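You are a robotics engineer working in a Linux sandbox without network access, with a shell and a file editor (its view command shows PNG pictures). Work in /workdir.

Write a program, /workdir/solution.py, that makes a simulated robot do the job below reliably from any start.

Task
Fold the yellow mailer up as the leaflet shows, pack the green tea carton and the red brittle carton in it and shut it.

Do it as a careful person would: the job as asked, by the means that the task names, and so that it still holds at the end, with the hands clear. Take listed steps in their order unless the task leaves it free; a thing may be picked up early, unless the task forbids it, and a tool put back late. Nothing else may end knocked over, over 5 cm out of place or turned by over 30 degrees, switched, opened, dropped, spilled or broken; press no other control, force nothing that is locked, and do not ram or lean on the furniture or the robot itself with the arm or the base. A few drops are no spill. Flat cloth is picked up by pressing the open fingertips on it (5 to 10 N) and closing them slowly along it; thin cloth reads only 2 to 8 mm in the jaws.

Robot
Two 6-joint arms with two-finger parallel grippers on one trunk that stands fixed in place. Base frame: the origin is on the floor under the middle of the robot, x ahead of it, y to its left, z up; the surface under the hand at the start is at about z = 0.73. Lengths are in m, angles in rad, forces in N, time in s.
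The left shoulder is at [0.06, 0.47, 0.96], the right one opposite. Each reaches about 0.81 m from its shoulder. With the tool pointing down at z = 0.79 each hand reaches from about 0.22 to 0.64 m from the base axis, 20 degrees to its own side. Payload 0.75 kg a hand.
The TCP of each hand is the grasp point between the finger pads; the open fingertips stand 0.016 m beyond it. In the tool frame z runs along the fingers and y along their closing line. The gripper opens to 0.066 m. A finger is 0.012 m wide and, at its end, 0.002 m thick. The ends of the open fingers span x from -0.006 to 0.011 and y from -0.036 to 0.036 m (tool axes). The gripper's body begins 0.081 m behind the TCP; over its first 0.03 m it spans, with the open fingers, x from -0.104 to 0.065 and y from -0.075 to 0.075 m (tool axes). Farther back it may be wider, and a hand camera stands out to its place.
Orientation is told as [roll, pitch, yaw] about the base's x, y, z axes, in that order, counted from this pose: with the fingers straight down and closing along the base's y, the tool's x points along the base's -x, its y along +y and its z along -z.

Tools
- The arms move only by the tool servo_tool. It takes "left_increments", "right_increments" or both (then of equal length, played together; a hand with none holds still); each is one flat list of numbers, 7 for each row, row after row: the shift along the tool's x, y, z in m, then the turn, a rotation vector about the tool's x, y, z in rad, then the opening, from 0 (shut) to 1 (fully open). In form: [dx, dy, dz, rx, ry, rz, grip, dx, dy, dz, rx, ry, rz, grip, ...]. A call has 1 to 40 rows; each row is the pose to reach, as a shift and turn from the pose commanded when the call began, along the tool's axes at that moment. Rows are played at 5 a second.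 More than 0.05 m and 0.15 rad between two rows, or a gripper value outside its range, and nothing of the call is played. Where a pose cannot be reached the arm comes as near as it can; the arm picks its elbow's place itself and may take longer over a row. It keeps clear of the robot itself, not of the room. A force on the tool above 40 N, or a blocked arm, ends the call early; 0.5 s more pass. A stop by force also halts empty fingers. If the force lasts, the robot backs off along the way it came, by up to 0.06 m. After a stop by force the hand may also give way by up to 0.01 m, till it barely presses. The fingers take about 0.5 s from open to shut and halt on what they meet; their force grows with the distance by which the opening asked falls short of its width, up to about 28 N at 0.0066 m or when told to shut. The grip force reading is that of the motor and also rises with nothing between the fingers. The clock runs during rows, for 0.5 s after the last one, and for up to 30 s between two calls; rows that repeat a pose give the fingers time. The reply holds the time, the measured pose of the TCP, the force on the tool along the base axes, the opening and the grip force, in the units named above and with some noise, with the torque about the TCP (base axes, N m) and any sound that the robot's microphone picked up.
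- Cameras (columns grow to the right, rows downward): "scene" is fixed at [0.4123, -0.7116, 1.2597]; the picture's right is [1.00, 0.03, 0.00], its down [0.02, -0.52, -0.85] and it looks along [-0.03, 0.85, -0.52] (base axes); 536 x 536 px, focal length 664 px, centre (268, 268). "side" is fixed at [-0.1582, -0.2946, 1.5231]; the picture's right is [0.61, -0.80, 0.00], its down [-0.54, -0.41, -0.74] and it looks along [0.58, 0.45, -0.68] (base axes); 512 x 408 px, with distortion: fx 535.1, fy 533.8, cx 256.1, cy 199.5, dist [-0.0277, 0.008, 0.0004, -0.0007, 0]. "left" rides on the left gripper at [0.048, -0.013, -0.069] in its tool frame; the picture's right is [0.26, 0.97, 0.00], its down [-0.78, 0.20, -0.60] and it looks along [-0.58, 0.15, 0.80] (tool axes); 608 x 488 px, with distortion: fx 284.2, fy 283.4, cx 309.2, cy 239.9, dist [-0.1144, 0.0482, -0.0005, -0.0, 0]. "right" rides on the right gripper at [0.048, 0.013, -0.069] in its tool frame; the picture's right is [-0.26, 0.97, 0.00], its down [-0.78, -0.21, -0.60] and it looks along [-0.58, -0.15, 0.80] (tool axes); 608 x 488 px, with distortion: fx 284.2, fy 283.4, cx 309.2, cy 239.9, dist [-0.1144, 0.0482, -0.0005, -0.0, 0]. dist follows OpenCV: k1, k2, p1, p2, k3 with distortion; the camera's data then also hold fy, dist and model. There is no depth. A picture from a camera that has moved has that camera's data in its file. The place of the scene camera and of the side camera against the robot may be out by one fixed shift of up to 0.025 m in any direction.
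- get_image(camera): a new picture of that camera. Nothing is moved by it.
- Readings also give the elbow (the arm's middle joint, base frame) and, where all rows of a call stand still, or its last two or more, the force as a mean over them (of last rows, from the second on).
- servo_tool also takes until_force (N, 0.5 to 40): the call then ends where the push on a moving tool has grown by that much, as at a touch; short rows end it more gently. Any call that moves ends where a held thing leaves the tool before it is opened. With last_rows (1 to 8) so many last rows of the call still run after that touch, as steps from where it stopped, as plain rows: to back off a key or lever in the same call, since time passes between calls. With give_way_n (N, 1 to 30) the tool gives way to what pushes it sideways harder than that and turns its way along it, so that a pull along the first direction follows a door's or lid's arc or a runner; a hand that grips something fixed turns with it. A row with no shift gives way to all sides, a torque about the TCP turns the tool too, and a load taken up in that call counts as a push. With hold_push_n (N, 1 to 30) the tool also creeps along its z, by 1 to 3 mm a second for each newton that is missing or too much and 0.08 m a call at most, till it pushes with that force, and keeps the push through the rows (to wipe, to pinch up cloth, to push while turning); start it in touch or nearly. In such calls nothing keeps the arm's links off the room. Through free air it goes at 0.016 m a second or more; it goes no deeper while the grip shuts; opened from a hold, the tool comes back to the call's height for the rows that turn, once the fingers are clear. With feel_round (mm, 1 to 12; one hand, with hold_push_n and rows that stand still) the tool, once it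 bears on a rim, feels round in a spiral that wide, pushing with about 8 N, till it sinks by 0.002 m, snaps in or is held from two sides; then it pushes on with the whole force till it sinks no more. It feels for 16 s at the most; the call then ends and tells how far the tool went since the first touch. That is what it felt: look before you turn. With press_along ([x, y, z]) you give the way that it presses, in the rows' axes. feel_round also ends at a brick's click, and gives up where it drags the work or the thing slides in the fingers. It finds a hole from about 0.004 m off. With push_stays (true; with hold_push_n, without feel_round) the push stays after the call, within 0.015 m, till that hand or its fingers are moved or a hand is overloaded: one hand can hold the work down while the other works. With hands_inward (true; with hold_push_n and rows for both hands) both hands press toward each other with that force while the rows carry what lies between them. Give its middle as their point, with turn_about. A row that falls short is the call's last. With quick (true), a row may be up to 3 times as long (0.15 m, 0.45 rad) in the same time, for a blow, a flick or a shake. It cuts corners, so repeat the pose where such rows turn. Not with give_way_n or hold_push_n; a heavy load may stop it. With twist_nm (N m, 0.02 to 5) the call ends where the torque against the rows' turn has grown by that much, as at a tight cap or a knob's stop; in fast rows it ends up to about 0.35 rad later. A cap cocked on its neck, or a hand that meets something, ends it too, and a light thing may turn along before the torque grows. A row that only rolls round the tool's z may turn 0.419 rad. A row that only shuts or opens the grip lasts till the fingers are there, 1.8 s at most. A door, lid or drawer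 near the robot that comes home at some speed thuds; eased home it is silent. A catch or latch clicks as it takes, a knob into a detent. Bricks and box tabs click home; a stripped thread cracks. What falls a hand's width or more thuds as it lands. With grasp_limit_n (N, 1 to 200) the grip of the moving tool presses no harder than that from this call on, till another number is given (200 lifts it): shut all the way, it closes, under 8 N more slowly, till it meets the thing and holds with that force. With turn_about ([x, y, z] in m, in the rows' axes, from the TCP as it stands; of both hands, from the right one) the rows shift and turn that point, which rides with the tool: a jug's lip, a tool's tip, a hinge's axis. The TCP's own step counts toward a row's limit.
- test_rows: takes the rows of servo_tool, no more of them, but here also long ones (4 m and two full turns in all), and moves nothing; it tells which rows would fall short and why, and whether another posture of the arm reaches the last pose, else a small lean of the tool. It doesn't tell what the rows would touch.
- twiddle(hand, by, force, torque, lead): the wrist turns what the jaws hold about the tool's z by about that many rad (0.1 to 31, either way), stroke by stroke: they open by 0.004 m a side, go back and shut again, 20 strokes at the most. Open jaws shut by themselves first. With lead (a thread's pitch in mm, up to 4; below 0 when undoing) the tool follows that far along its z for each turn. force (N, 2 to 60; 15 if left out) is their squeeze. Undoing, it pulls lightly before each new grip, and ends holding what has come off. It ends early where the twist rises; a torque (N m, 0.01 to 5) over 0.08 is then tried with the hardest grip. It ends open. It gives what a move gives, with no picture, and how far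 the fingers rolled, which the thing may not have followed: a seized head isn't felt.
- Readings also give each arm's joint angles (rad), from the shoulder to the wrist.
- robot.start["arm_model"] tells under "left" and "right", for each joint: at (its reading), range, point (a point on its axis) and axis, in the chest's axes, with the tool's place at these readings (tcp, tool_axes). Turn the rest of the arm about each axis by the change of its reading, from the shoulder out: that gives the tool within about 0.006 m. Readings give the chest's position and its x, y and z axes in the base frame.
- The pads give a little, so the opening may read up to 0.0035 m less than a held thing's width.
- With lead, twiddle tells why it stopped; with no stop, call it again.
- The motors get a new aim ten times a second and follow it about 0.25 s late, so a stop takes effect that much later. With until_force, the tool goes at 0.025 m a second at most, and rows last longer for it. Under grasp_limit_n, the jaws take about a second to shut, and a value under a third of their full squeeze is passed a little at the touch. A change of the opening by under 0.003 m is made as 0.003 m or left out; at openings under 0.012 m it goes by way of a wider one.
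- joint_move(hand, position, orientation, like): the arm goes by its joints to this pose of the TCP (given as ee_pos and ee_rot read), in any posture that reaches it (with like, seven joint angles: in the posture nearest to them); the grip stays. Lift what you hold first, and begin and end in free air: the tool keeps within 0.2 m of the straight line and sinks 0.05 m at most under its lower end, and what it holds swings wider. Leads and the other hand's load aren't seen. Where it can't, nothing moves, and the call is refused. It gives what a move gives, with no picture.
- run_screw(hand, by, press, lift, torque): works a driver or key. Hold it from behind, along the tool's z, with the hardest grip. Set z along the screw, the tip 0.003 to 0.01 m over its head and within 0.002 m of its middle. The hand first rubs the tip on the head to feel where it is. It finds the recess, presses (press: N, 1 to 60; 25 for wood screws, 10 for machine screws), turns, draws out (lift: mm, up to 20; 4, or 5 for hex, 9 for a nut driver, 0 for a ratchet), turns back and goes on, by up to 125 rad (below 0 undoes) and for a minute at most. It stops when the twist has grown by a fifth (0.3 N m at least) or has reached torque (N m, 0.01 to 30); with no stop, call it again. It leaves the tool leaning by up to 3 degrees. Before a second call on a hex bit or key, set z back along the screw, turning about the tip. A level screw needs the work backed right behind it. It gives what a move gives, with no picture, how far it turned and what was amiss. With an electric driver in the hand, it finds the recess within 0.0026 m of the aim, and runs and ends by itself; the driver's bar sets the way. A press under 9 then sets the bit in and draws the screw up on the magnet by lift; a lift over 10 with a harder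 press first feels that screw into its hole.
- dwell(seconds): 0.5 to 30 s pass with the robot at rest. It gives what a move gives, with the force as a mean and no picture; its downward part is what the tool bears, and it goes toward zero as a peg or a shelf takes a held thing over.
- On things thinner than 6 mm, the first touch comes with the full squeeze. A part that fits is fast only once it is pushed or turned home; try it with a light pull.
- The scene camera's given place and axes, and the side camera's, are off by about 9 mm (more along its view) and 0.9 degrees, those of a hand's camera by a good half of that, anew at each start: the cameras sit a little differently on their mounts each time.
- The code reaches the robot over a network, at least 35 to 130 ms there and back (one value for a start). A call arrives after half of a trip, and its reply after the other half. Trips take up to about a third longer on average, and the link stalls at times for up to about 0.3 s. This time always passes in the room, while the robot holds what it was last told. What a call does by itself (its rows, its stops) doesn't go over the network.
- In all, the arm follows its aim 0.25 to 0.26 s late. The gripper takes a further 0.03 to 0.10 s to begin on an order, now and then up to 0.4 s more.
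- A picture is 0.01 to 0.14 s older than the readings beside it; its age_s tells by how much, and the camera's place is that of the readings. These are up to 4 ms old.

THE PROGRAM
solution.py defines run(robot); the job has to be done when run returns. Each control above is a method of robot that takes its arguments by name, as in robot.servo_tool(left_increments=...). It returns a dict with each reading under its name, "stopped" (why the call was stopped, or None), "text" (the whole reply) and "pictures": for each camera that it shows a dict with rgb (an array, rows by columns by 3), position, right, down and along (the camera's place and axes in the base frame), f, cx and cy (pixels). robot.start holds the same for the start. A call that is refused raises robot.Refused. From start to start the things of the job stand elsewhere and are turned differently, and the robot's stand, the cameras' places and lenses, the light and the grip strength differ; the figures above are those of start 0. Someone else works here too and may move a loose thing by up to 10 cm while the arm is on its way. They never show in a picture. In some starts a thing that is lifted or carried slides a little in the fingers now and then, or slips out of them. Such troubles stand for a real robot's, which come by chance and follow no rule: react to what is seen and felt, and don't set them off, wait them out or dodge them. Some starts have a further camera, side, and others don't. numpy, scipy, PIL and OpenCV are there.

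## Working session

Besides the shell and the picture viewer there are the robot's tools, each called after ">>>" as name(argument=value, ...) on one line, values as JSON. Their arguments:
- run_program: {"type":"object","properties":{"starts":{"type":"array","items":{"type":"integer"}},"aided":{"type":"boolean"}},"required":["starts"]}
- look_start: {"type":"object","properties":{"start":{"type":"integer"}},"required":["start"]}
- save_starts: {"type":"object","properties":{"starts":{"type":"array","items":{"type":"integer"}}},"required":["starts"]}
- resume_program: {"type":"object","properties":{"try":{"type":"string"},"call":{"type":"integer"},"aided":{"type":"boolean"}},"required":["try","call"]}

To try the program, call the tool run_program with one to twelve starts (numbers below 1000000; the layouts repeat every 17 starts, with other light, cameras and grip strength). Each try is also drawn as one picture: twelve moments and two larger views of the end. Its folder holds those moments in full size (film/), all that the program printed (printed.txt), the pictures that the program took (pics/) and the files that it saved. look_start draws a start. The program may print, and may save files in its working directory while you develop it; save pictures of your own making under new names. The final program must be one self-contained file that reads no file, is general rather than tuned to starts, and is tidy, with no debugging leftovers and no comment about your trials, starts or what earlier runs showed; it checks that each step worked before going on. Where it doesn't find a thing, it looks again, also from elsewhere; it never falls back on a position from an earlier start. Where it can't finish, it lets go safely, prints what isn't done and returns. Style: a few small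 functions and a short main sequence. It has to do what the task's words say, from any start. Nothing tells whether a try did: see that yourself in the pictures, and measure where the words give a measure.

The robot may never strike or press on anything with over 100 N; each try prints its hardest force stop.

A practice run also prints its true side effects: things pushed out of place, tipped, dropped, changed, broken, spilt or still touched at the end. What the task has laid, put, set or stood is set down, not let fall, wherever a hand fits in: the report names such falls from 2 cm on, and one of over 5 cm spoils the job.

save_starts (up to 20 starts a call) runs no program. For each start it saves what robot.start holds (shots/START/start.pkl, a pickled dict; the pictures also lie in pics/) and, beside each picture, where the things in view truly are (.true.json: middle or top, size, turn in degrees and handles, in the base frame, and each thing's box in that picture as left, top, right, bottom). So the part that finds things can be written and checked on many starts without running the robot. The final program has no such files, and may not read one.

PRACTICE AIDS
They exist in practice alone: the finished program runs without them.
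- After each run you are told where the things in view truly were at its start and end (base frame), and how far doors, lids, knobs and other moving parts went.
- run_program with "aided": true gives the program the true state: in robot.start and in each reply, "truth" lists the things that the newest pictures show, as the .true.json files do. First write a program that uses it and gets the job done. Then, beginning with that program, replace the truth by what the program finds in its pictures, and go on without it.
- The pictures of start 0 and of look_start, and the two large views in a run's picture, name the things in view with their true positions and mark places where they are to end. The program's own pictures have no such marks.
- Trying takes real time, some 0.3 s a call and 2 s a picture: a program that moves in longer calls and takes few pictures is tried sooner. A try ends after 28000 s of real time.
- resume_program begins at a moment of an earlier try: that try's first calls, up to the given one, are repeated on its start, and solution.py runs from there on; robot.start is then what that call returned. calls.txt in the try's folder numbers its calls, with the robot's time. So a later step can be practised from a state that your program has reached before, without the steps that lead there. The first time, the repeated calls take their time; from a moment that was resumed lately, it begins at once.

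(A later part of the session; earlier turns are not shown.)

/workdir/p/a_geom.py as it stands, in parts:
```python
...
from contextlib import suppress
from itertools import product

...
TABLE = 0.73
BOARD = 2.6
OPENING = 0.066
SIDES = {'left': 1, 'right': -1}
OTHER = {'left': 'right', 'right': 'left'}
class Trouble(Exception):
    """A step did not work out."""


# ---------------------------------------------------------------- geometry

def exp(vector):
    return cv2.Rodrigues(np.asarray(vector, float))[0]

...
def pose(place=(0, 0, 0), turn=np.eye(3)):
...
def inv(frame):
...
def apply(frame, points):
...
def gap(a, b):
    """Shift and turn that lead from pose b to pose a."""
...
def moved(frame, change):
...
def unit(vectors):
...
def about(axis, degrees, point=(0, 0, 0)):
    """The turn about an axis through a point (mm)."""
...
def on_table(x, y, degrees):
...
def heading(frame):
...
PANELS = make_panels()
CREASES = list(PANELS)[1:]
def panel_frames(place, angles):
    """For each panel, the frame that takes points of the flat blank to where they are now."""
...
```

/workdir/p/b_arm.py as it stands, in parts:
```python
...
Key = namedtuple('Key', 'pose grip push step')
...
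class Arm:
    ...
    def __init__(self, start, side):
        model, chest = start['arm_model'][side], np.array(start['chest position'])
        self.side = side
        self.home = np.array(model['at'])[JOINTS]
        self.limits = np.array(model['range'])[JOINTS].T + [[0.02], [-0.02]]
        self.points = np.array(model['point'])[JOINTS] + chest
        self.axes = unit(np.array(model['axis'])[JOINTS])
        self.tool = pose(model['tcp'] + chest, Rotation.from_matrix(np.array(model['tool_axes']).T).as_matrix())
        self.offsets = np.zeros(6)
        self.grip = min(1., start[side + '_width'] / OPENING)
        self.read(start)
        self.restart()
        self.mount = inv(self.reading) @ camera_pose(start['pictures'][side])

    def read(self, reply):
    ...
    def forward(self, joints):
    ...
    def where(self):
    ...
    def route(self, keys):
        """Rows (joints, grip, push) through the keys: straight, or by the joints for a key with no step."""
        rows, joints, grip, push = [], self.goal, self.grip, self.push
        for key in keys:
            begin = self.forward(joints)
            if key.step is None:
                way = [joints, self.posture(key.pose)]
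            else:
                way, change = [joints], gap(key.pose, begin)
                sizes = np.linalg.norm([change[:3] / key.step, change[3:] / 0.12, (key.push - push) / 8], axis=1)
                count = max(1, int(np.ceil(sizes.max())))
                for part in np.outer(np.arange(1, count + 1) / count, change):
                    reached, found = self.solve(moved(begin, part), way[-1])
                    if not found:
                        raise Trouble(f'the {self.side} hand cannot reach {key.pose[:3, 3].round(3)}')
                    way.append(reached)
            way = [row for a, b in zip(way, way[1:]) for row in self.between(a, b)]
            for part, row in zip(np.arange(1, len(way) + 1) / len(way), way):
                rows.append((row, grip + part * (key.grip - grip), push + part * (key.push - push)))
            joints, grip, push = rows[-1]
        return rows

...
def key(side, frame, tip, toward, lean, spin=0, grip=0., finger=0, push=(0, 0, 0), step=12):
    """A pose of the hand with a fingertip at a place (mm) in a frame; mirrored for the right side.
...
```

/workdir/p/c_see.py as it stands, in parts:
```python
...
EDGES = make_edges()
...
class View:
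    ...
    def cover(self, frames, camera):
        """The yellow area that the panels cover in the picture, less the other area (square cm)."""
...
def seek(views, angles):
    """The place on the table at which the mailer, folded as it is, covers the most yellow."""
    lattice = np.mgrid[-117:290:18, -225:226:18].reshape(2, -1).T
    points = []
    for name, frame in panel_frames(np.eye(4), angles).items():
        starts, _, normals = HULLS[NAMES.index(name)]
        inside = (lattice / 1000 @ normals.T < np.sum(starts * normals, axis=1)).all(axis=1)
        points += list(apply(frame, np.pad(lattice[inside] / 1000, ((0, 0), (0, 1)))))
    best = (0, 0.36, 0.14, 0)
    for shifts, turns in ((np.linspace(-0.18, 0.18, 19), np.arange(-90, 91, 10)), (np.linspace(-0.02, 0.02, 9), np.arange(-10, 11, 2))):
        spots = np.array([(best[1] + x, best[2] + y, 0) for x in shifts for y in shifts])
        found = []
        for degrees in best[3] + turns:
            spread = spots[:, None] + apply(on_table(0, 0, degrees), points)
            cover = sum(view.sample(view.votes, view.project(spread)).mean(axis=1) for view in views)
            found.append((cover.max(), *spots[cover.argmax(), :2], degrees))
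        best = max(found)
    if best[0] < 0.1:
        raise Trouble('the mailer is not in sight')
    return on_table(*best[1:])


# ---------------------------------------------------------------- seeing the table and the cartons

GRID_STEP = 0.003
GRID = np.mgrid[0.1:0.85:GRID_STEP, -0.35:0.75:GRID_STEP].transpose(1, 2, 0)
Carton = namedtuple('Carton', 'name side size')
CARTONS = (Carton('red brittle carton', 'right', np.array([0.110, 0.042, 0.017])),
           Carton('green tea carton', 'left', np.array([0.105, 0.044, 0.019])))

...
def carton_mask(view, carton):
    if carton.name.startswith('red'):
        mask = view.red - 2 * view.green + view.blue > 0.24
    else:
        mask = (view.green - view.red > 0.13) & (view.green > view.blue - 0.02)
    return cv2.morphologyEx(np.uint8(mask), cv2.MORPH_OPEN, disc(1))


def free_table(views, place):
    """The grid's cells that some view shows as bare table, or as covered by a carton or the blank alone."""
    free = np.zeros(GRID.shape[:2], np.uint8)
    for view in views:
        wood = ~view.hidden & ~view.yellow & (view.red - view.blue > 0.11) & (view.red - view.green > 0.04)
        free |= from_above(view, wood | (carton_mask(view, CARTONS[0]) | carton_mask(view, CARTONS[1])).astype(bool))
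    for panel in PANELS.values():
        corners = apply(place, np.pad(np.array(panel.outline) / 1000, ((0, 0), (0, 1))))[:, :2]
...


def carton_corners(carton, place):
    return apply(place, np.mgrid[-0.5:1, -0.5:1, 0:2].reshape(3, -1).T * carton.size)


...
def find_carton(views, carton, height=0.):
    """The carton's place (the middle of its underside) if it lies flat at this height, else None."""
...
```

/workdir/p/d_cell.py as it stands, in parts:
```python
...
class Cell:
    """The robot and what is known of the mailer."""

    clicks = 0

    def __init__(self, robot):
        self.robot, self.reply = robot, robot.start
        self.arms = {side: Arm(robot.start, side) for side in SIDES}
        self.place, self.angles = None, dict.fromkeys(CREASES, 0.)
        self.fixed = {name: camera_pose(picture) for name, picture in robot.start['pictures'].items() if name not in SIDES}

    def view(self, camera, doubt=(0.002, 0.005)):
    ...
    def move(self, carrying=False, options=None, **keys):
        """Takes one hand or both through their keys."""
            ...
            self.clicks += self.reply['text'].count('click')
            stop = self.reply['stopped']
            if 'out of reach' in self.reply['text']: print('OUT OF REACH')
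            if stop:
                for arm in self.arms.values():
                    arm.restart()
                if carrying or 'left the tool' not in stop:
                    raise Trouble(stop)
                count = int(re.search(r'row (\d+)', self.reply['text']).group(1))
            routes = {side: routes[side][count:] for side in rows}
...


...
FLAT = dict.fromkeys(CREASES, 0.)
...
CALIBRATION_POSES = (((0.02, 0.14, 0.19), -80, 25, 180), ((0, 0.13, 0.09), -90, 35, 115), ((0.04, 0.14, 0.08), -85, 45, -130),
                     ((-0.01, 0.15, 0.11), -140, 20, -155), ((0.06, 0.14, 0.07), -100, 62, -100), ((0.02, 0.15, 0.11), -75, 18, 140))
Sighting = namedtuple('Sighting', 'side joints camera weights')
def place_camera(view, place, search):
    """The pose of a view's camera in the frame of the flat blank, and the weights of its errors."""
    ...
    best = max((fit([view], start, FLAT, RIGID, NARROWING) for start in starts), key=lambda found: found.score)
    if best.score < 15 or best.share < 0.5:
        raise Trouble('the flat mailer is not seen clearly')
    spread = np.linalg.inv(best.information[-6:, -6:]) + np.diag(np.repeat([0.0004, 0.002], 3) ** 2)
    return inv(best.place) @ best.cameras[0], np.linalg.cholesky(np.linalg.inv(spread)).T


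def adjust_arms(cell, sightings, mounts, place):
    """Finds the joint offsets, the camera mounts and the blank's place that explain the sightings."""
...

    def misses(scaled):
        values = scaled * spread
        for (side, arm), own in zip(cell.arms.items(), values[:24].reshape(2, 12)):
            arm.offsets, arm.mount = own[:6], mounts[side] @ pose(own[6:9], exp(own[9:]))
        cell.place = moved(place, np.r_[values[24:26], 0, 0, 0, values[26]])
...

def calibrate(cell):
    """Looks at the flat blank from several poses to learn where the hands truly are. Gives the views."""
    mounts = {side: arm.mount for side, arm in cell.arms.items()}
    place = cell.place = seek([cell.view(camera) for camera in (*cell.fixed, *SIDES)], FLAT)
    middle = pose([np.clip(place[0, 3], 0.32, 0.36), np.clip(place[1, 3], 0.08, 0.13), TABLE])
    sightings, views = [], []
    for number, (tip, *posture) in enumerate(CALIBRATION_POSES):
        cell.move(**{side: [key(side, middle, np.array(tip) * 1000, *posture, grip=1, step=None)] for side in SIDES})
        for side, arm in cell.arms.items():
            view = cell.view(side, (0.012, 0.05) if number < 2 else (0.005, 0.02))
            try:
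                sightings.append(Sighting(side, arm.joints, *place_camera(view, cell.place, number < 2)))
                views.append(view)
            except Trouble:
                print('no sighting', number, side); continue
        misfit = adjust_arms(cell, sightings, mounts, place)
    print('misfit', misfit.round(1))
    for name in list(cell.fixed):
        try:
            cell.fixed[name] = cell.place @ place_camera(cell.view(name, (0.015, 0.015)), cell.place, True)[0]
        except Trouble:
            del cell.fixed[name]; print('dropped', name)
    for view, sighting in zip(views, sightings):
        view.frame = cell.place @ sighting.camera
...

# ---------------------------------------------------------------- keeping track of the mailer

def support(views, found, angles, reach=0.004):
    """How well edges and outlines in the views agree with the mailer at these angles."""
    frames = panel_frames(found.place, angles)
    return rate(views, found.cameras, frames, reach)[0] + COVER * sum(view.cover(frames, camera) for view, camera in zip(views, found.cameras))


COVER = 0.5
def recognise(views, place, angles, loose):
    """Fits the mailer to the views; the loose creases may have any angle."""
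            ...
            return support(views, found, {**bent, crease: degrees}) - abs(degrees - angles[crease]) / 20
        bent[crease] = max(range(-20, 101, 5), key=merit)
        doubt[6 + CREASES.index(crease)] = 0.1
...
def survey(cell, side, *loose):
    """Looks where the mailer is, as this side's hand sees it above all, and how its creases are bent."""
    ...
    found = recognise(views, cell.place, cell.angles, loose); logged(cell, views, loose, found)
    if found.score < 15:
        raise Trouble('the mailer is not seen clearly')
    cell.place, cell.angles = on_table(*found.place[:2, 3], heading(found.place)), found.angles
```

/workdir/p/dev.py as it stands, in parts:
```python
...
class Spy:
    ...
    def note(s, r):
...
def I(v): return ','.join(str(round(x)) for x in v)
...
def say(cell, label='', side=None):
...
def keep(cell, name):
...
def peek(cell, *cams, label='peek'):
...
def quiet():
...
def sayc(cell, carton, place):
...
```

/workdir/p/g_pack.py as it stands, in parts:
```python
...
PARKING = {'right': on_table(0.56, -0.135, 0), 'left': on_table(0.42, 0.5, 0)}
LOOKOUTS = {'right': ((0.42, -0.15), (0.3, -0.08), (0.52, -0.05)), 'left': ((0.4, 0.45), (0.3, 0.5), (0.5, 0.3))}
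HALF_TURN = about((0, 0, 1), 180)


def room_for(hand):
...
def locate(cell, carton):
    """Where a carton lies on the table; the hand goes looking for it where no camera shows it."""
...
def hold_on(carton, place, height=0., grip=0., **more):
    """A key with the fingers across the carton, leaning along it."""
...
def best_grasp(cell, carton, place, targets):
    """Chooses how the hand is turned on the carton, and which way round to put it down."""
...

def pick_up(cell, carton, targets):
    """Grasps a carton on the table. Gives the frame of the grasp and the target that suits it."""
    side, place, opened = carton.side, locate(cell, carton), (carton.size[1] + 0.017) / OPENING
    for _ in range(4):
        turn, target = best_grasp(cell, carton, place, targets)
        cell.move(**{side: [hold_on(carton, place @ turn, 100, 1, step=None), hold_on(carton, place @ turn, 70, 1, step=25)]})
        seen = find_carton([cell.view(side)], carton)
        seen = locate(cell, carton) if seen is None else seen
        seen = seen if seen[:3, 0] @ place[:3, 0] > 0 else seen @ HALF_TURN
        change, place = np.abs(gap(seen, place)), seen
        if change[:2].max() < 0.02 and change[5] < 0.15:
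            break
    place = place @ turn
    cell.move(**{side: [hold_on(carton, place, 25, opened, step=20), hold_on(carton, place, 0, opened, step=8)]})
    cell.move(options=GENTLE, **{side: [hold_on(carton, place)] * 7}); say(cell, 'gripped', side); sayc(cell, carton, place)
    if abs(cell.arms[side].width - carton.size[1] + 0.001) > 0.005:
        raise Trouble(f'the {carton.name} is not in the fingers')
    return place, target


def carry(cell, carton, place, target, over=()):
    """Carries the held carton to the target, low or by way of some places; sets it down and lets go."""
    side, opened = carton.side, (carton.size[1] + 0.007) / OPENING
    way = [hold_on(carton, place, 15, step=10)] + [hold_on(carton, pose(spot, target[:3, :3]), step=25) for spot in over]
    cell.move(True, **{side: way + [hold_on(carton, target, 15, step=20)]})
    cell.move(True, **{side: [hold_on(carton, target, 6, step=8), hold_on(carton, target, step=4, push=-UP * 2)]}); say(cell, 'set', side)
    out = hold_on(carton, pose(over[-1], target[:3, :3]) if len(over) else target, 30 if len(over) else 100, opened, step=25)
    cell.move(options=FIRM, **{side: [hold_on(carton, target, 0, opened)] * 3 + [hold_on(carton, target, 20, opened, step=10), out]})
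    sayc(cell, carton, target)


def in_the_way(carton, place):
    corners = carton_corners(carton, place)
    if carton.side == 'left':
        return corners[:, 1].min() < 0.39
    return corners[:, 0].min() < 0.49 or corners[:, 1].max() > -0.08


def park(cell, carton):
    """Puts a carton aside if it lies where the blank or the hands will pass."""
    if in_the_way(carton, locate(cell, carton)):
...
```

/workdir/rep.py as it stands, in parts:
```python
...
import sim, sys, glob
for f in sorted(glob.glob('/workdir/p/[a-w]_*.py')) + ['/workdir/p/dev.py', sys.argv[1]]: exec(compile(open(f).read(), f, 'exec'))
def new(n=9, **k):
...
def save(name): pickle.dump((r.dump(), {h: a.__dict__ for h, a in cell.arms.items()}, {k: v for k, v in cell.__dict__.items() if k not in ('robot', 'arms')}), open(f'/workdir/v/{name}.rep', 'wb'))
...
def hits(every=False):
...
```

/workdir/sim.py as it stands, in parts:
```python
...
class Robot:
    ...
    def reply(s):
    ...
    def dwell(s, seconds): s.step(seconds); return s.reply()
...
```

```bash
cd /workdir; mkdir -p old && cp -r p old/p_047 && python3 - <<'E'
import re
s=open('p/a_geom.py').read()
s=s.replace('''    """A step did not work out."""
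''','''    """A step did not work out."""


def check(condition, complaint):
    if not condition:
        raise Trouble(complaint)
''')
open('p/a_geom.py','w').write(s)

s=open('p/c_see.py').read()
s=s.replace("""    if best[0] < 0.1:
        raise Trouble('the mailer is not in sight')
""","""    check(best[0] > 0.1, 'the mailer is not in sight')
""")
open('p/c_see.py','w').write(s)

s=open('p/d_cell.py').read()
s=s.replace("    clicks = 0\n\n","")
s=s.replace("self.place, self.angles = None, dict.fromkeys(CREASES, 0.)","self.place, self.angles, self.clicks = None, dict.fromkeys(CREASES, 0.), 0")
s=s.replace("""            stop = self.reply['stopped']
            if 'out of reach' in self.reply['text']: print('OUT OF REACH')
""","""            stop = self.reply['stopped'] or ('a pose is out of reach' if 'out of reach' in self.reply['text'] else None)
""")
s=s.replace("""                if carrying or 'left the tool' not in stop:
                    raise Trouble(stop)
""","""                check('left the tool' in stop and not carrying, stop)
""")
s=s.replace("""    if best.score < 15 or best.share < 0.5:
        raise Trouble('the flat mailer is not seen clearly')
""","""    check(best.score > 15 and best.share > 0.5, 'the flat mailer is not seen clearly')
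""")
old=s[s.index("def calibrate"):s.index("# ---------------------------------------------------------------- keeping track")]
new='''def calibrate(cell):
    """Looks at the flat blank from several poses to learn where the hands and the cameras truly are."""
    place = cell.place = seek([cell.view(camera) for camera in (*cell.fixed, *SIDES)], FLAT)
    middle = pose([np.clip(place[0, 3], 0.32, 0.36), np.clip(place[1, 3], 0.08, 0.13), TABLE])
    sightings = []
    for number, (tip, *posture) in enumerate(CALIBRATION_POSES):
        cell.move(**{side: [key(side, middle, np.array(tip) * 1000, *posture, grip=1, step=None)] for side in SIDES})
        for side, arm in cell.arms.items():
            view = cell.view(side, (0.012, 0.05) if number < 2 else (0.005, 0.02))
            with suppress(Trouble):
                sightings.append(Sighting(side, arm.joints, *place_camera(view, cell.place, number < 2)))
        misfit = adjust_arms(cell, sightings, place); note('misfit', misfit.round(1))
    for side in SIDES:
        agreeing = sum(sighting.side == side and miss < 3 for sighting, miss in zip(sightings, misfit))
        check(agreeing >= 5, f'the views from the {side} hand do not agree')
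    for name in list(cell.fixed):
        try:
            cell.fixed[name] = cell.place @ place_camera(cell.view(name, (0.015, 0.015)), cell.place, True)[0]
        except Trouble:
            del cell.fixed[name]; note('dropped', name)


'''
s=s.replace(old,new)
s=s.replace("def adjust_arms(cell, sightings, mounts, place):","def adjust_arms(cell, sightings, place):")
s=s.replace("        for (side, arm), own in zip(cell.arms.items(), values[:24].reshape(2, 12)):\n            arm.offsets, arm.mount = own[:6], mounts[side] @ pose(own[6:9], exp(own[9:]))","        for arm, own in zip(cell.arms.values(), values[:24].reshape(2, 12)):\n            arm.offsets, arm.mount = own[:6], arm.stated_mount @ pose(own[6:9], exp(own[9:]))")
s=s.replace("+ COVER * sum(view.cover(frames, camera) for view, camera in zip(views, found.cameras))","+ sum(view.cover(frames, camera) for view, camera in zip(views, found.cameras)) / 2").replace("COVER = 0.5\n","")
s=s.replace("def support(views, found, angles, reach=0.004):","def support(views, found, angles):").replace("frames, reach)[0] + sum","frames, 0.004)[0] + sum")
s=s.replace("range(-20, 101, 5)","range(-20, 91, 5)")
s=s.replace("""    if found.score < 15:
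        raise Trouble('the mailer is not seen clearly')
""","""    check(found.score > 15, 'the mailer is not seen clearly')
""")
s+='''

def lies_at(cell, target, slack):
    """Whether no corner of the mailer's floor is more than about the slack (m) from its place at the target."""
    miss = np.abs(gap(cell.place, target))
    return miss[:2].max() < slack and miss[5] < 6 * slack
'''
open('p/d_cell.py','w').write(s)
s=open('p/b_arm.py').read()
s=s.replace("        self.mount = inv(self.reading)","        self.mount = self.stated_mount = inv(self.reading)")
s=s.replace("""                    if not found:
                        raise Trouble(f'the {self.side} hand cannot reach {key.pose[:3, 3].round(3)}')
""","""                    check(found, f'the {self.side} hand cannot reach {key.pose[:3, 3].round(3)}')
""")
open('p/b_arm.py','w').write(s)
s=open('p/dev.py').read()
s+='''def note(*a): print('    ', *a, flush=True)
'''
open('p/dev.py','w').write(s)
E
cat > p/e_moves.py <<'E'


# ---------------------------------------------------------------- moving the hands and the mailer

UP = np.array([0., 0., 1.])
LIGHT, GENTLE, FIRM = ({'grasp_limit_n': force} for force in (4, 7, 200))


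def swung(panel, point, angles):
    """Where a point of the flat blank (mm) lies in the mailer's frame at these crease angles."""
    return apply(panel_frames(np.eye(4), angles)[panel], np.array(point) / 1000) * 1000


def backed(held, distance):
    """A key, drawn back along the fingers (mm)."""
    return held._replace(pose=held.pose @ pose((0, 0, -distance / 1000)))


def shifted(cell, side, shift, step=30):
    """A key that shifts a hand (mm, along the base axes) and eases its push."""
    arm = cell.arms[side]
    return Key(pose(np.array(shift) / 1000) @ arm.forward(arm.goal), arm.grip, np.zeros(3), step / 1000)


def away(cell, side, distance=100):
    """Keys that ease a hand's push and draw it straight back along its fingers."""
    here = shifted(cell, side, (0, 0, 0))
    return [here, backed(here, distance)]


def beside(cell, side, spin=180, y=180):
    return key(side, cell.place, (0, y, 130), -90, 40, spin, step=None)


def aloft(cell, side):
    """A key high beside the mailer, from which the hand's camera sees it."""
    return key(side, cell.place, (-10, 190, 170), -85, 32, 180, 1, step=None)


def press(cell, side, x, y, toward, lean, spin, grip=0., force=22):
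    """Keys that hold the blank down with the fingertips."""
    def at(height, **more):
        return key(side, cell.place, (x, y + (height - BOARD) * np.tan(np.radians(lean)) / 2, height), toward, lean, spin, grip, **more)
    return [at(90, step=None), at(12, step=30), at(BOARD, step=5), at(BOARD, push=-UP * force)]


def drag(cell, target):
    """Slides the blank over the table under the fingertips of both hands."""
    here = cell.place

    def tip(side, place, height):
        spots = [np.array([x, SIDES[side] * y, height]) / 1000 for x, y in ((0, 130), (85, 120), (185, 115))]
        clear = [spot for spot in spots if apply(here, spot)[0] > max(0.275, here[0, 3] - 0.045)]
        return apply(place, (clear or spots[-1:])[0])

    def at(side, place, height, push=(0, 0, 0), step=12):
        return key(side, pose(tip(side, place, height)), (0, 0, 0), -90, 25 if side == 'left' else 42, 180, push=push, step=step)
    cell.move(**{side: [at(side, here, 90, step=None)] for side in SIDES})
    ways = {side: [at(side, here, 14, step=38), at(side, here, BOARD, step=4), at(side, here, BOARD, -UP * 7)] for side in SIDES}
    for side, way in ways.items():
        shift = (tip(side, target, 0) - tip(side, here, 0)) * (1, SIDES[side], 1)
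        pull = 2.5 * shift / max(np.linalg.norm(shift), 0.01) - UP * 7
        way += [at(side, moved(here, part * gap(target, here)), BOARD, pull, 30) for part in np.linspace(0, 1, 13)[1:]]
        way += [way[-1], at(side, target, BOARD, -UP * 4), at(side, target, BOARD), at(side, target, 90, step=30)]
    cell.move(**ways)
    cell.place = target
    survey(cell, 'left')


def bring(cell, target, slack=0.008):
    """Drags the blank until it lies at the target."""
    for _ in range(4):
        if not lies_at(cell, target, slack):
            drag(cell, target)
    check(lies_at(cell, target, slack), 'the mailer does not slide into place')


def pinch_front_wall(cell, side, height=0., grip=0., force=12., **more):
    return key(side, cell.place, (-56.5, 42, 42 + height), -90, 32, -90, grip, push=-UP * force, **more)


def hold_box(cell, side, target, slack):
    """Pinches the front wall, slides the mailer to the target if need be, and holds it down there."""
    way = [pinch_front_wall(cell, side, 60, 0.7, 0, step=None), pinch_front_wall(cell, side, 0, 0.7, 0, step=20)]
    cell.move(options=FIRM, **{side: way + [pinch_front_wall(cell, side, 0, grip, 0) for grip in (0.3, 0, 0, 0)]}); say(cell, 'pinch', side)
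    check(0.0008 < cell.arms[side].width < 0.007, 'the front wall is not in the fingers')
    if not lies_at(cell, target, slack):
        cell.place = target
    cell.move(**{side: [pinch_front_wall(cell, side, force=0), pinch_front_wall(cell, side)]})


def leave_front_wall(cell, side):
    return [pinch_front_wall(cell, side, 0, grip, 0) for grip in (0, 0.3, 0.6, 0.6)] + [pinch_front_wall(cell, side, 60, 0.6, 0, step=25)]


def slide_box(cell, target, slack):
    """Slides the folded box to the target by its front wall."""
    for _ in range(2):
        if not lies_at(cell, target, slack):
            hold_box(cell, 'left', target, 0)
            cell.move(left=leave_front_wall(cell, 'left') + [beside(cell, 'left')])
            survey(cell, 'left')
    check(lies_at(cell, target, 2 * slack), 'the box does not slide into place')
E
cat > p/f_fold.py <<'E'


# ---------------------------------------------------------------- folding: the front and back walls

FOLDING_PLACE = on_table(0.377, 0.12, 0)


def pry_wing(cell, force, angle=48):
    """Bends the flat left wing up by pushing on its cut edge with one fingertip, along the wing."""
    out, edge = np.array([0., 1., 0.]), np.array([187., 138., 0.])

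    def at(tip, push=(0, 0, 0), step=5, lean=4):
        return key('left', cell.place, tip, -90, lean, 180, 1, 1, push, step)

    def arc(degrees, share=1., beyond=1, step=5):
        along = out * np.cos(np.radians(degrees)) + UP * np.sin(np.radians(degrees))
        return at(edge - out * 56 + along * (56 + beyond), -along * force * share, step, np.interp(degrees, (0, 50), (4, 12)))
    cell.move(left=[at(edge + out * 12 + UP * 70, step=None)])
    survey(cell, 'left')
    way = [at(edge + out * 12 + UP * 4, step=20), at(edge + out * 5, step=3), at(edge + out, -out * 2 - UP, 2), at(edge + out, -out * force - UP)]
    cell.move(left=way + [arc(degrees) for degrees in range(0, angle + 1, 4)]); say(cell, 'pried', 'left')
    cell.move(left=[arc(angle, 0.5), arc(angle, 0), arc(angle, 0, 30, 15)])
    survey(cell, 'left', 'left lid wing')


def swing_lid(cell, angle=100):
    """Gets a finger under the bent wing and swings the lid up, with the back wall."""
    def at(wall, y, lean, z=0., lid=None, step=14):
        angles = {'back wall': wall, 'lid': min(10, wall / 4) if lid is None else lid}
        frame = cell.place @ pose(swung('lid', (160, y, z), angles) / 1000) @ about((0, -1, 0), min(1.2 * wall, 78))
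        return key('left', frame, (0, 0, 0), -95, lean, 180, 1, 1, step=step)
    way = [at(0, 175, 55, 50, step=None), at(0, 152, 55, 3), at(0, 104, 55, 2.5, step=8), at(10, 92, 62, step=8), at(22, 80, 74), at(38, 70, 86)]
    cell.move(left=way + [at(wall, 70, 88) for wall in np.linspace(38, angle, 8)[1:]] + [at(angle, 70, 88)] * 20); say(cell, 'swung', 'left')
    way = [at(wall, 70, 88, -10, 0, 25) for wall in np.linspace(angle, angle / 2, 4)]
    cell.move(left=way + [at(angle / 2, 175, 88, -15, 0, step=30)])
    survey(cell, 'left', 'back wall', 'left lid wing')


def lift_lid(cell):
    """Lifts the lid off the table, so that there is room for the blank farther out and a way to take hold of it."""
    if cell.angles['back wall'] > 38:
        return
    far = apply(cell.place, EDGES.points)[:, 0].max()
    bring(cell, on_table(np.clip(far - 0.29, 0.31, 0.33), 0.12, 0))
    if cell.angles['left lid wing'] < 8:
        cell.move(right=press(cell, 'right', 180, 115, -60, 38, 90)); say(cell, 'hold', 'right')
        for force in (8, 11, 14):
            if cell.angles['left lid wing'] < 8:
                pry_wing(cell, force)
        check(cell.angles['left lid wing'] >= 8, 'the wing does not come off the table')
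        cell.move(right=away(cell, 'right', 60))
    cell.move(right=press(cell, 'right', -22, 75, -80, 45, -90)); say(cell, 'hold', 'right')
    swing_lid(cell)
    check(cell.angles['back wall'] > 38, 'the lid has not come up')
    cell.move(right=away(cell, 'right', 120))


def crease_front_wall(cell, tilt=45, twist=25):
    """Holds the flat front wall down and lifts the rest by the left wing, so that the wall's crease takes a set.

    The wing, which was bent to get under the lid, is bent back meanwhile.
    """
    def at(tilt, wing, grip=0., y=100, step=14):
        frames = panel_frames(about((0, -1, 0), tilt, (*PANELS['front wall'].hinge, 0)), {**cell.angles, 'left lid wing': wing})
        return key('left', cell.place @ frames['left lid wing'], (178, y, BOARD / 2), -97, 90, 180, grip, step=step)
    now = cell.angles['left lid wing']
    cell.move(right=press(cell, 'right', -84, 60, -88, 45, -90, force=20))
    way = [beside(cell, 'left'), at(0, now, 1, 165, None), at(0, now, 1, step=20)] + [at(0, now, grip) for grip in (0.6, 0.3, 0, 0, 0)]
    way += [at(part * tilt, now * (1 - part)) for part in np.linspace(0, 1, 8)[1:]] + [at(tilt, -twist / 2)] + [at(tilt, -twist)] * 8
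    cell.move(left=way); say(cell, 'tilted', 'left')
    way = [at(part * tilt, 0, step=22) for part in np.linspace(1, 0, 5)] + [at(0, 0, grip) for grip in (0.4, 0.8, 0.8)]
    cell.move(left=way + [at(0, 0, 0.8, 165, 25), beside(cell, 'left')])
    cell.move(right=away(cell, 'right'))
    cell.angles.update({'left lid wing': 0, 'front wall': 13})


def push_front_wall(cell, angle):
    """Gets a finger under the front wall and folds it far over, so that it springs back to upright."""
    slope = np.array([np.sin(np.radians(16.5)), 0, -np.cos(np.radians(16.5))])

    def at(wall, shift=(0, 0, 0), force=0., step=12):
        hinge, along = np.array([-56.5, -15, 1]), np.array([-np.cos(np.radians(wall)), 0, np.sin(np.radians(wall))])
        tip = hinge + along * 64.5 + np.interp(wall, (50, 74), (9, 17)) * (slope if wall < 74 else -along) + shift
        frame = cell.place @ pose(tip / 1000) @ about((-1, 0, 0), np.interp(wall, (60, 110), (0, 15)))
        return key('left', frame, (0, 0, 0), 0, 12, 180, 1, 1, -along * force, step)
    now = min(74, cell.angles['front wall'])
    way = [at(now, (-14, 0, 30), step=20), at(now, (-12, 0, 0)), at(now, step=4)]
    way += [at(wall, force=np.interp(wall, (40, 60), (3, 0)), step=7) for wall in np.linspace(now, 74, 9)]
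    cell.move(left=way + [at(wall) for wall in np.linspace(74, angle, 7)[1:]] + [at(angle)] * 25); say(cell, 'over', 'left')
    cell.move(left=[at(wall, step=20) for wall in np.linspace(angle, 74, 5)] + [at(74, (-5, 0, 55), step=25)])
    cell.angles.update({'front wall': 86, 'left front ear': -15, 'right front ear': -15})
    survey(cell, 'left', 'front wall')


def raise_front_wall(cell):
    bring(cell, on_table(0.388, 0.12, 0))
    if cell.angles['front wall'] < 7:
        crease_front_wall(cell)
    cell.move(left=[key('left', cell.place, (-120, 25, 100), 0, 4, 180, 1, 1, step=None)])
    survey(cell, 'left', 'front wall', 'left lid wing')
    check(cell.angles['front wall'] >= 7, 'the front wall does not come off the table')
    cell.move(right=press(cell, 'right', 28, 75, -95, 47, -90)); say(cell, 'hold', 'right')
    push_front_wall(cell, 156)
    if 7 < cell.angles['front wall'] < 84.5:
        push_front_wall(cell, 161)
    check(cell.angles['front wall'] > 81, 'the front wall does not stand')
    cell.move(right=away(cell, 'right', 120))


def raise_back_wall(cell, angle=156):
    """Folds the back wall far over from behind, so that it springs back to nearly upright."""
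    def at(wall, clear=2., y=68, step=14):
        tip = swung('back wall', (np.interp(wall, (90, 130), (144, 112)), y, -clear), {'back wall': wall})
        toward, lean = np.interp(wall, (60, 100), (-100, -117)), np.interp(wall, (100, 160), (82, 48))
        return key('left', cell.place, tip, toward, lean, -108, step=step)
    bring(cell, FOLDING_PLACE, 0.01)
    now = cell.angles['back wall']
    cell.move(right=press(cell, 'right', 5, 170, -90, 45, -90, 1)); say(cell, 'hold', 'right')
    way = [beside(cell, 'left', -140), at(now + 10, 30, 200, None), at(now, 18, 170, 30), at(now, 14, step=20)]
    cell.move(left=way + [at(wall) for wall in np.linspace(now, angle, 12)] + [at(angle)] * 25); say(cell, 'over', 'left')
    cell.move(left=[at(wall, step=22) for wall in np.linspace(angle, angle / 2, 6)] + [at(angle / 2, 12, 180, 30), beside(cell, 'left')])
    survey(cell, 'left', 'back wall')
    check(cell.angles['back wall'] > 68, 'the back wall does not stand')
    cell.move(right=away(cell, 'right'))


# ---------------------------------------------------------------- folding: the sides

def push_ear(cell, side, end):
    """Folds an ear far in, so that it springs back to square."""
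    wall, ear = end + ' wall', f'left {end} ear'
    sign, height, lean, spin, swerve, angle = (1, 12, 53, 180, 14, 155) if end == 'back' else (-1, 22, 54, -110, 5, 158)

    def at(turn, z=0., step=10, shift=(0, 0, 0)):
        tip = swung(ear, (sign * (56.5 + height), 132, z), {wall: cell.angles[wall], ear: turn})
        return key(side, cell.place, tip + shift, -90 + sign * np.interp(turn, (60, 150), (0, swerve)), lean, spin, step=step)
    now = cell.angles[f'{side} {end} ear']
    way = [at(now, -18, None, (0, 60, 70)), at(now, -18, 30, (0, 25, 0)), at(now, -18, 15)]
    way += [at(turn, np.interp(turn, (0, 90, 150), (-6, -1, -4))) for turn in np.linspace(now, angle, 11)[1:]]
    cell.move(**{side: way + way[-1:] * 20}); say(cell, 'ear over', side)
    cell.move(**{side: [at(turn, -3, 18) for turn in np.linspace(angle, angle / 2, 5)] + [at(angle / 2, -3, 35, (0, 90, 60))]})
    cell.angles[f'{side} {end} ear'] = 88


def fold_ears(cell, side):
    for _ in range(3):
        open_ears = [end for end in ('back', 'front') if cell.angles[f'{side} {end} ear'] < 68]
        if not open_ears:
            return
        for end in open_ears:
            push_ear(cell, side, end)
        survey(cell, side, f'{side} back ear', f'{side} front ear')
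    raise Trouble(f'the {side} ears do not stay in')


def on_inner_wall(outer, roll, reach, z=0.):
    """A place on the inner wall, with the outer wall raised and the inner wall rolled by these angles."""
    angles = {'left outer wall': outer, 'left wall top': roll / 2, 'left inner wall': roll / 2}
    return swung('left inner wall', (0, 165 + reach, z), angles)


def raise_side(cell, side):
    """The hand on the front wall tips the blank onto a finger of the other, which then raises the side."""
    other, sign = OTHER[side], SIDES[side]

    def at(tip, step=14):
        return key(side, cell.place, tip + np.array([-12, 0, 0]), -90, 50, 180, 1, 1, step=step)

    def holding(degrees, aside, force=0):
        held = pinch_front_wall(cell, other, force=force)
        change = pose((0, -sign * aside / 1000, degrees / 1000)) @ about((sign, 0, 0), degrees, (0, -sign * 93, 0))
        return held._replace(pose=cell.place @ change @ inv(cell.place) @ held.pose, step=0.007)
    cell.move(**{other: [holding(0, 0), holding(6, 0), holding(6, 40)], side: [at((0, 208, 70), None)]})
    cell.move(**{side: [at((0, 208, 4)), at((0, 192, 4), 10)]}); say(cell, 'lifted', side)
    cell.move(**{other: [holding(6, 0), holding(0, 0), holding(0, 0, 12)]}); say(cell, 'down', side)
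    way = [at(on_inner_wall(outer, np.interp(outer, (0, 90), (10, 30)), 24)) for outer in np.linspace(0, 90, 10)]
    cell.move(**{side: way + [at(on_inner_wall(92, 45, 22))] * 15}); say(cell, 'up', side)
    rest = on_inner_wall(45, 15, 22, -12)
    cell.move(**{side: [at(on_inner_wall(70, 30, 22), 20), at(rest, 20), at(rest + (0, 75, 25), 25)]})
    cell.angles.update({f'{side} outer wall': 48, f'{side} wall top': 7, f'{side} inner wall': 3})
    survey(cell, side, f'{side} outer wall')
    check(cell.angles[f'{side} outer wall'] > 30, f'the {side} side has not come up')


def pinch_back_wall(cell, wall, back=0., grip=0., force=0., **more):
    frame = cell.place @ about((0, -1, 0), wall - 90, (56.5, 0, BOARD / 2))
    return backed(key('right', frame, (56.5, 74, 49), -90, 68, -90, grip, push=-UP * force, **more), back)


def hold_back_wall(cell):
    """The right hand pinches the back wall past its flat ear and holds it upright."""
    cell.move(right=leave_front_wall(cell, 'right') + [beside(cell, 'right', -90)])
    survey(cell, 'right', 'back wall')
    now = cell.angles['back wall']
    way = [pinch_back_wall(cell, now, 85, 0.8, step=None), pinch_back_wall(cell, now, 0, 0.8, step=20)]
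    way += [pinch_back_wall(cell, now, 0, grip) for grip in (0.4, 0, 0, 0)]
    cell.move(right=way + [pinch_back_wall(cell, wall) for wall in np.linspace(now, 87, 4)] + [pinch_back_wall(cell, 87, force=12)]); say(cell, 'back held', 'right')
    check(0.0008 < cell.arms['right'].width < 0.007, 'the back wall is not in the fingers')
    cell.angles['back wall'] = 87


def leave_back_wall(cell):
    return [pinch_back_wall(cell, 86, 0, grip) for grip in (0, 0.3, 0.7, 0.7)] + [pinch_back_wall(cell, 86, 85, 0.7, step=25)]


def over_side(cell, side, y, z, grip=1., spin=180, **more):
    """A key from above with the inner fingertip at a place across the middle of a side."""
    frame = cell.place @ pose(np.array([2, SIDES[side] * y, z]) / 1000) @ about((0, -1, 0), 26)
    return key(side, frame, (0, 0, 0), -90, 0, spin, grip, -1, **{'step': 9, **more})


def roll_side(cell, side):
    """Rolls the raised side over the ears with one finger, backs it with the other and works its tabs into the slots."""
    def astride(grip, z=12, **more):
        return over_side(cell, side, 95 - max(66 * grip, 5), z, grip, **more)
    way = [over_side(cell, side, y, z, step=step) for y, z, step in ((205, 130, None), (215, 55, 25), (150, 68, 14), (100, 82, 12), (78, 88, 9))]
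    for turn in np.linspace(50, 158, 12):
        _, y, z = on_inner_wall(90, turn, np.interp(turn, (50, 90, 140, 158), (32, 50, 54, 61)), -1)
        way.append(over_side(cell, side, y, z, min(1, (np.interp(turn, (95, 125), (120, 97)) - y) / 66)))
    cell.clicks = 0
    cell.move(**{side: way + [astride(grip) for grip in (0.42, 0.35, 0.28)]})
    for _ in range(6):
        if cell.clicks < 2:
            cell.move(options=FIRM, **{side: [astride(grip) for grip in (0.2, 0.1, 0, 0, 0)]}); say(cell, 'squeeze', side)
            cell.move(options=LIGHT, **{side: [astride(0)] * 3})
            cell.move(**{side: [astride(0, push=-UP * force) for force in (8, 14, 20, 20, 10, 0)]}); say(cell, 'slid', side)
    cell.move(options=FIRM, **{side: [astride(grip) for grip in (0.25, 0.4, 0.4)] + [astride(0.4, 85, step=20)]}); say(cell, 'out', side)
    check(cell.clicks, f'the {side} tabs have not clicked home')
    cell.angles.update({f'{side} {name}': 90 for name in ('outer wall', 'wall top', 'inner wall', 'front ear', 'back ear')})


def seat_side(cell, side):
    """Presses the top of a rolled side down level."""
    def at(z, **more):
        return over_side(cell, side, 87, z, 0, -90, **more)
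    cell.move(**{side: [at(85), at(72), at(67, step=4)] + [at(67, push=-UP * 20)] * 3 + [at(67), at(125, step=20)]}); say(cell, 'seated', side)


def fold_side(cell, side):
    other = OTHER[side]
    hold_box(cell, other, FOLDING_PLACE, 0.014)
    if cell.angles[f'{side} outer wall'] < 30:
        fold_ears(cell, side)
        raise_side(cell, side)
    if side == 'left':
        hold_back_wall(cell)
    roll_side(cell, side)
    cell.move(**{other: (leave_back_wall(cell) if side == 'left' else leave_front_wall(cell, other)) + [beside(cell, other)]})
    seat_side(cell, side)
    cell.move(**{side: [beside(cell, side)]})
    survey(cell, other, f'{side} outer wall')
    check(cell.angles[f'{side} outer wall'] > 78, f'the {side} side has sprung open')
E
python3 - <<'E'
s=open('p/g_pack.py').read()
old=s[s.index("def pick_up"):]
new='''def pick_up(cell, carton, targets):
    """Grasps a carton on the table. Gives the frame of the grasp and the target that suits it."""
    side, place, opened = carton.side, locate(cell, carton), (carton.size[1] + 0.017) / OPENING
    for _ in range(4):
        turn, target = best_grasp(cell, carton, place, targets)
        cell.move(**{side: [hold_on(carton, place @ turn, 100, 1, step=None), hold_on(carton, place @ turn, 70, 1, step=25)]})
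        seen = find_carton([cell.view(side)], carton)
        seen = locate(cell, carton) if seen is None else seen
        seen = seen if seen[:3, 0] @ place[:3, 0] > 0 else seen @ HALF_TURN
        change, place = np.abs(gap(seen, place)), seen
        if change[:2].max() < 0.02 and change[5] < 0.15:
            break
    place = place @ turn
    cell.move(**{side: [hold_on(carton, place, 25, opened, step=20), hold_on(carton, place, 0, opened, step=8)]})
    cell.move(options=GENTLE, **{side: [hold_on(carton, place)] * 7}); say(cell, 'gripped', side); sayc(cell, carton, place)
    check(holds(cell, carton), f'the {carton.name} is not in the fingers')
    return place, target


def holds(cell, carton):
    arm = cell.arms[carton.side]
    return arm.grip < 0.3 and abs(arm.width - carton.size[1] + 0.001) < 0.005


def carry(cell, carton, place, target, over=()):
    """Carries the held carton to the target, low or by way of some places; sets it down and lets go."""
    side, opened = carton.side, (carton.size[1] + 0.007) / OPENING
    way = [hold_on(carton, place, 15, step=10)] + [hold_on(carton, pose(spot, target[:3, :3]), step=25) for spot in over]
    cell.move(True, **{side: way + [hold_on(carton, target, 15, step=20)]})
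    check(holds(cell, carton), f'the {carton.name} has slipped out')
    cell.move(True, **{side: [hold_on(carton, target, 6, step=8), hold_on(carton, target, step=4, push=-UP * 2)]}); say(cell, 'set', side)
    out = hold_on(carton, pose(over[-1], target[:3, :3]) if len(over) else target, 30 if len(over) else 100, opened, step=25)
    cell.move(options=FIRM, **{side: [hold_on(carton, target, 0, opened)] * 3 + [hold_on(carton, target, 20, opened, step=10), out]}); sayc(cell, carton, target)


def in_the_way(carton, place):
    corners = carton_corners(carton, place)
    if carton.side == 'left':
        return corners[:, 1].min() < 0.39
    return corners[:, 0].min() < 0.49 or corners[:, 1].max() > -0.08


def park(cell, carton):
    """Puts a carton aside if it lies where the blank or the hands will pass."""
    if in_the_way(carton, locate(cell, carton)):
        spot = PARKING[carton.side]
        carry(cell, carton, *pick_up(cell, carton, [spot, spot @ HALF_TURN]))
        check(not in_the_way(carton, locate(cell, carton)), f'the {carton.name} is still in the way')


def fetch_red(cell):
    """Lays the red carton ready beside the box, while the right hand can still get past the lid."""
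    cell.move(right=[aloft(cell, 'right')])
    carry(cell, RED, *pick_up(cell, RED, [on_table(0.335, -0.115, 90)]))


def in_box(cell, carton, level):
    """Where the carton lies in the box, in the box's frame, as its hand sees it from above; None if it is not there."""
    spot = cell.place @ pose((-0.018, 0, 0.115), exp((0, 0, np.pi / 2)))
    arm = cell.arms[carton.side]
    spot = max((spot, spot @ HALF_TURN), key=lambda frame: np.sum(hold_on(carton, frame).pose * arm.where()))
    cell.move(**{carton.side: [hold_on(carton, spot, grip=1, step=25)]})
    place = find_carton([cell.view(carton.side)], carton, level)
    cell.move(**{carton.side: [shifted(cell, carton.side, (0, SIDES[carton.side] * 160, 0))]})
    if place is not None and np.all(np.abs((inv(cell.place) @ place)[:2, 3]) < (0.055, 0.085)):
        return inv(cell.place) @ place


def pack(cell, carton, level):
    slide_box(cell, PACKING_PLACE, 0.015)
    spot, sign = cell.place @ pose((-0.007, 0, level), exp((0, 0, np.pi / 2))), SIDES[carton.side]
    over = apply(cell.place, [(-0.02, sign * 0.175, 0.015), (-0.02, sign * 0.175, 0.085), (-0.018, 0, 0.085)])
    carry(cell, carton, *pick_up(cell, carton, [spot] if carton.side == 'right' else [spot, spot @ HALF_TURN]), over)
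    place = in_box(cell, carton, level); note('in box', place is not None and (I(place[:3, 3] * 1000), round(heading(place))))
    cell.move(left=[beside(cell, 'left')])
    survey(cell, 'left')
'''
s=s.replace(old,new)
s=s.replace("HALF_TURN = about((0, 0, 1), 180)\n","HALF_TURN = about((0, 0, 1), 180)\nPACKING_PLACE = on_table(0.355, 0.06, 0)\n")
s=s.replace("the cartons\n\nHAND","packing\n\nHAND")
open('p/g_pack.py','w').write(s)
s=open('p/c_see.py').read()
s=s.replace("""CARTONS = (Carton('red brittle carton', 'right', np.array([0.110, 0.042, 0.017])),
           Carton('green tea carton', 'left', np.array([0.105, 0.044, 0.019])))""","""RED = Carton('red brittle carton', 'right', np.array([0.110, 0.042, 0.017]))
GREEN = Carton('green tea carton', 'left', np.array([0.105, 0.044, 0.019]))""")
s=s.replace("if carton.name.startswith('red'):","if carton is RED:")
s=s[:s.index("def free_table")]+s[s.index("def carton_corners"):]
open('p/c_see.py','w').write(s)
E
cat > p/h_shut.py <<'E'


# ---------------------------------------------------------------- shutting

SHUTTING_PLACE = on_table(0.364, 0.026, 0)
WINGS = ('left lid wing', 'right lid wing')


def lid_slope(cell):
    """How far the lid leans over the box from upright."""
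    return cell.angles['lid'] + cell.angles['back wall'] - 90


def with_lid(cell, slope):
    """The crease angles with the lid at this slope."""
    return {**cell.angles, 'lid': slope + 90 - cell.angles['back wall']}


def fold_tuck(cell, angle=118):
    """The right hand holds the lid; the left one pinches the tuck flap from the side and turns it about its crease."""
    def flap(turn, grip=0., back=0., step=12):
        return backed(key('left', cell.frames(**{'tuck flap': turn})['tuck flap'], (265, 44, BOARD / 2), -96, 90, 0, grip, step=step), back)

    def lid(y, grip, step=12):
        return key('right', cell.place, swung('lid', (186, y, BOARD / 2), cell.angles), -90, 66, -90, grip, step=step)
    if cell.angles['tuck flap'] > 45:
        return
    slide_box(cell, SHUTTING_PLACE, 0.007)
    now, shut = cell.angles['tuck flap'], (0.6, 0.3, 0, 0, 0)
    cell.move(left=[flap(now, 1, 70, None), flap(now, 1, step=20)], right=[lid(175, 0.9, None), lid(64, 0.9, 20)])
    cell.move(options=FIRM, left=[flap(now, grip) for grip in shut], right=[lid(64, grip) for grip in shut]); say(cell, 'pinched', 'left')
    cell.move(left=[flap(turn) for turn in np.linspace(now, angle, 12)[1:]]); say(cell, 'twist', 'left')
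    way = [flap(angle)] * 8 + [flap(turn) for turn in np.linspace(angle, angle / 2, 6)]
    cell.move(left=way + [flap(angle / 2, grip) for grip in (0.3, 0.6, 0.6)] + [flap(angle / 2, 0.6, 80, 25)]); say(cell, 'tuck free', 'left')
    cell.move(right=[lid(64, grip) for grip in (0.3, 0.7, 0.7)] + [lid(175, 0.7, 25)])
    survey(cell, 'left', 'lid', 'tuck flap')
    check(cell.angles['tuck flap'] > 45, 'the tuck flap is not folded')


def pinch_wing(cell, side, turn, slope, grip=0., back=0., step=15):
    """A key with the jaws across a wing, from above the upright lid; the hand rides with the wing and the lid.

    As the wings come to face each other, the hands lean apart to leave room for their rails.
    """
    upright, apart = with_lid(cell, 0), np.interp(turn, (68, 90), (0, 11))
    tip = swung('left lid wing', (183, 122, BOARD / 2), {**upright, 'left lid wing': turn}) - (0, apart / 3, 0)
    frame = about((0, -1, 0), slope, swung('lid', (121.5, 0, BOARD / 2), upright))
    frame = cell.place @ frame @ about((-SIDES[side], 0, 0), apart, tip * (1, SIDES[side], 1))
    return backed(key(side, frame, tip, min(turn, 81) - 90, 25, -90, grip, push=(0, -apart / 6 * (grip == 0), 0), step=step), back)


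def wings_are_in(cell):
    return min(cell.angles[wing] for wing in WINGS) > 76 and lid_slope(cell) > 22


def tuck_wings(cell, angle=94, low=46):
    """Pinches both wings, turns them in at once, so that the box feels no net twist, and takes them down into the box."""
    def both(keys, options=None):
        cell.move(options=options, **{side: [pinch_wing(cell, side, *one) for one in keys] for side in SIDES})
    if wings_are_in(cell):
        return
    slope, high, ways = lid_slope(cell), min(lid_slope(cell), 8), {}
    for side, wing in zip(SIDES, WINGS):
        now = cell.angles[wing]
        opened = np.interp(now, (30, 80), (0.8, 0.35))
        way = [(now, slope, opened, 55, None), (now, slope, opened)] + [(now, slope, part * opened) for part in (0.6, 0.25, 0, 0, 0)]
        ways[side] = [aloft(cell, side)] + [pinch_wing(cell, side, *one) for one in way]
    cell.move(options=FIRM, **ways); say(cell, 'pinched', 'left')
    check(all(0.0008 < arm.width < 0.007 for arm in cell.arms.values()), 'the wings are not in the fingers')
    cell.move(**{side: [pinch_wing(cell, side, turn, high) for turn in np.linspace(cell.angles[wing], 68, 11)] for side, wing in zip(SIDES, WINGS)}); say(cell, 'twist', 'left')
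    both([(68, high)] * 2 + [(turn, high) for turn in np.linspace(68, angle, 7)], GENTLE); say(cell, 'cocked', 'left'); say(cell, 'cocked', 'right')
    both([(angle, lowered) for lowered in np.linspace(high, low, 11)[1:]] + [(angle, low)] * 10); say(cell, 'low', 'left')
    both([(88, low, 0.15), (84, low, 0.3), (84, low, 0.3), (84, low - 8, 0.3), (84, low - 8, 0.3, 36)], FIRM); say(cell, 'wings free', 'left')
    cell.move(**{side: [shifted(cell, side, (0, SIDES[side] * 110, 40))] for side in SIDES})
    cell.angles = {**with_lid(cell, 32), **dict.fromkeys(WINGS, 87)}
    survey(cell, 'right', 'lid', *WINGS)
    check(wings_are_in(cell), 'the wings are not inside')


def behind_box(cell, x=0., y=0., **more):
    """A key with the back of the shut left fingers flat along the back wall."""
    tip = swung('back wall', (96, 8, -3), cell.angles) + (x, y, y / 3)
    return key('left', cell.place, tip, -114.6, 70, -99, **more)


def over_box(cell, tip, tilt, width=0., push=(0, 0, 0), step=8):
    """A key for the right hand from above, with the jaws along x and the front fingertip at a place."""
    frame = cell.place @ pose(tip / 1000) @ about((0, -1, 0), tilt)
    held = key('right', frame, (width / 2, 0, 2), -90, 32, -90, width / 66, step=step)
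    return held._replace(push=cell.place[:3, :3] @ push)


def tuck_is_in(cell):
    return cell.angles['tuck flap'] > 80 and lid_slope(cell) > 56


def steer_tuck(cell, deepest=120):
    """Bends the tuck flap with one fingertip until its edge is behind the front wall, and lowers the lid with the other."""
    def at(slope, tuck, clear=4., off=0., step=7):
        angles = {**with_lid(cell, slope), 'tuck flap': tuck}
        front = swung('tuck flap', (np.interp(slope, (55, 70), (272, 266)), 28, -off), angles)
        x, _, z = swung('lid', (193, 28, -clear - off), angles) - front
        push = np.array([np.interp(tuck, (70, 115), (0, 3)), 0, -4 * (clear <= 0)]) * (off == 0)
        return over_box(cell, front, max(0, np.degrees(np.arctan2(z, x))), min(66, np.hypot(x, z)), push, step)
    if tuck_is_in(cell):
        return
    slope, tuck = lid_slope(cell), cell.angles['tuck flap']
    cell.move(right=[key('right', cell.place, (-20, 110, 230), -50, 20, -90, 1, step=None), at(slope, tuck, 10, 50, None)],
              left=[beside(cell, 'left', -99, 220), behind_box(cell, 25, 130, step=None), behind_box(cell, 14, 10, step=25), behind_box(cell, step=6)]); say(cell, 'backed', 'left')
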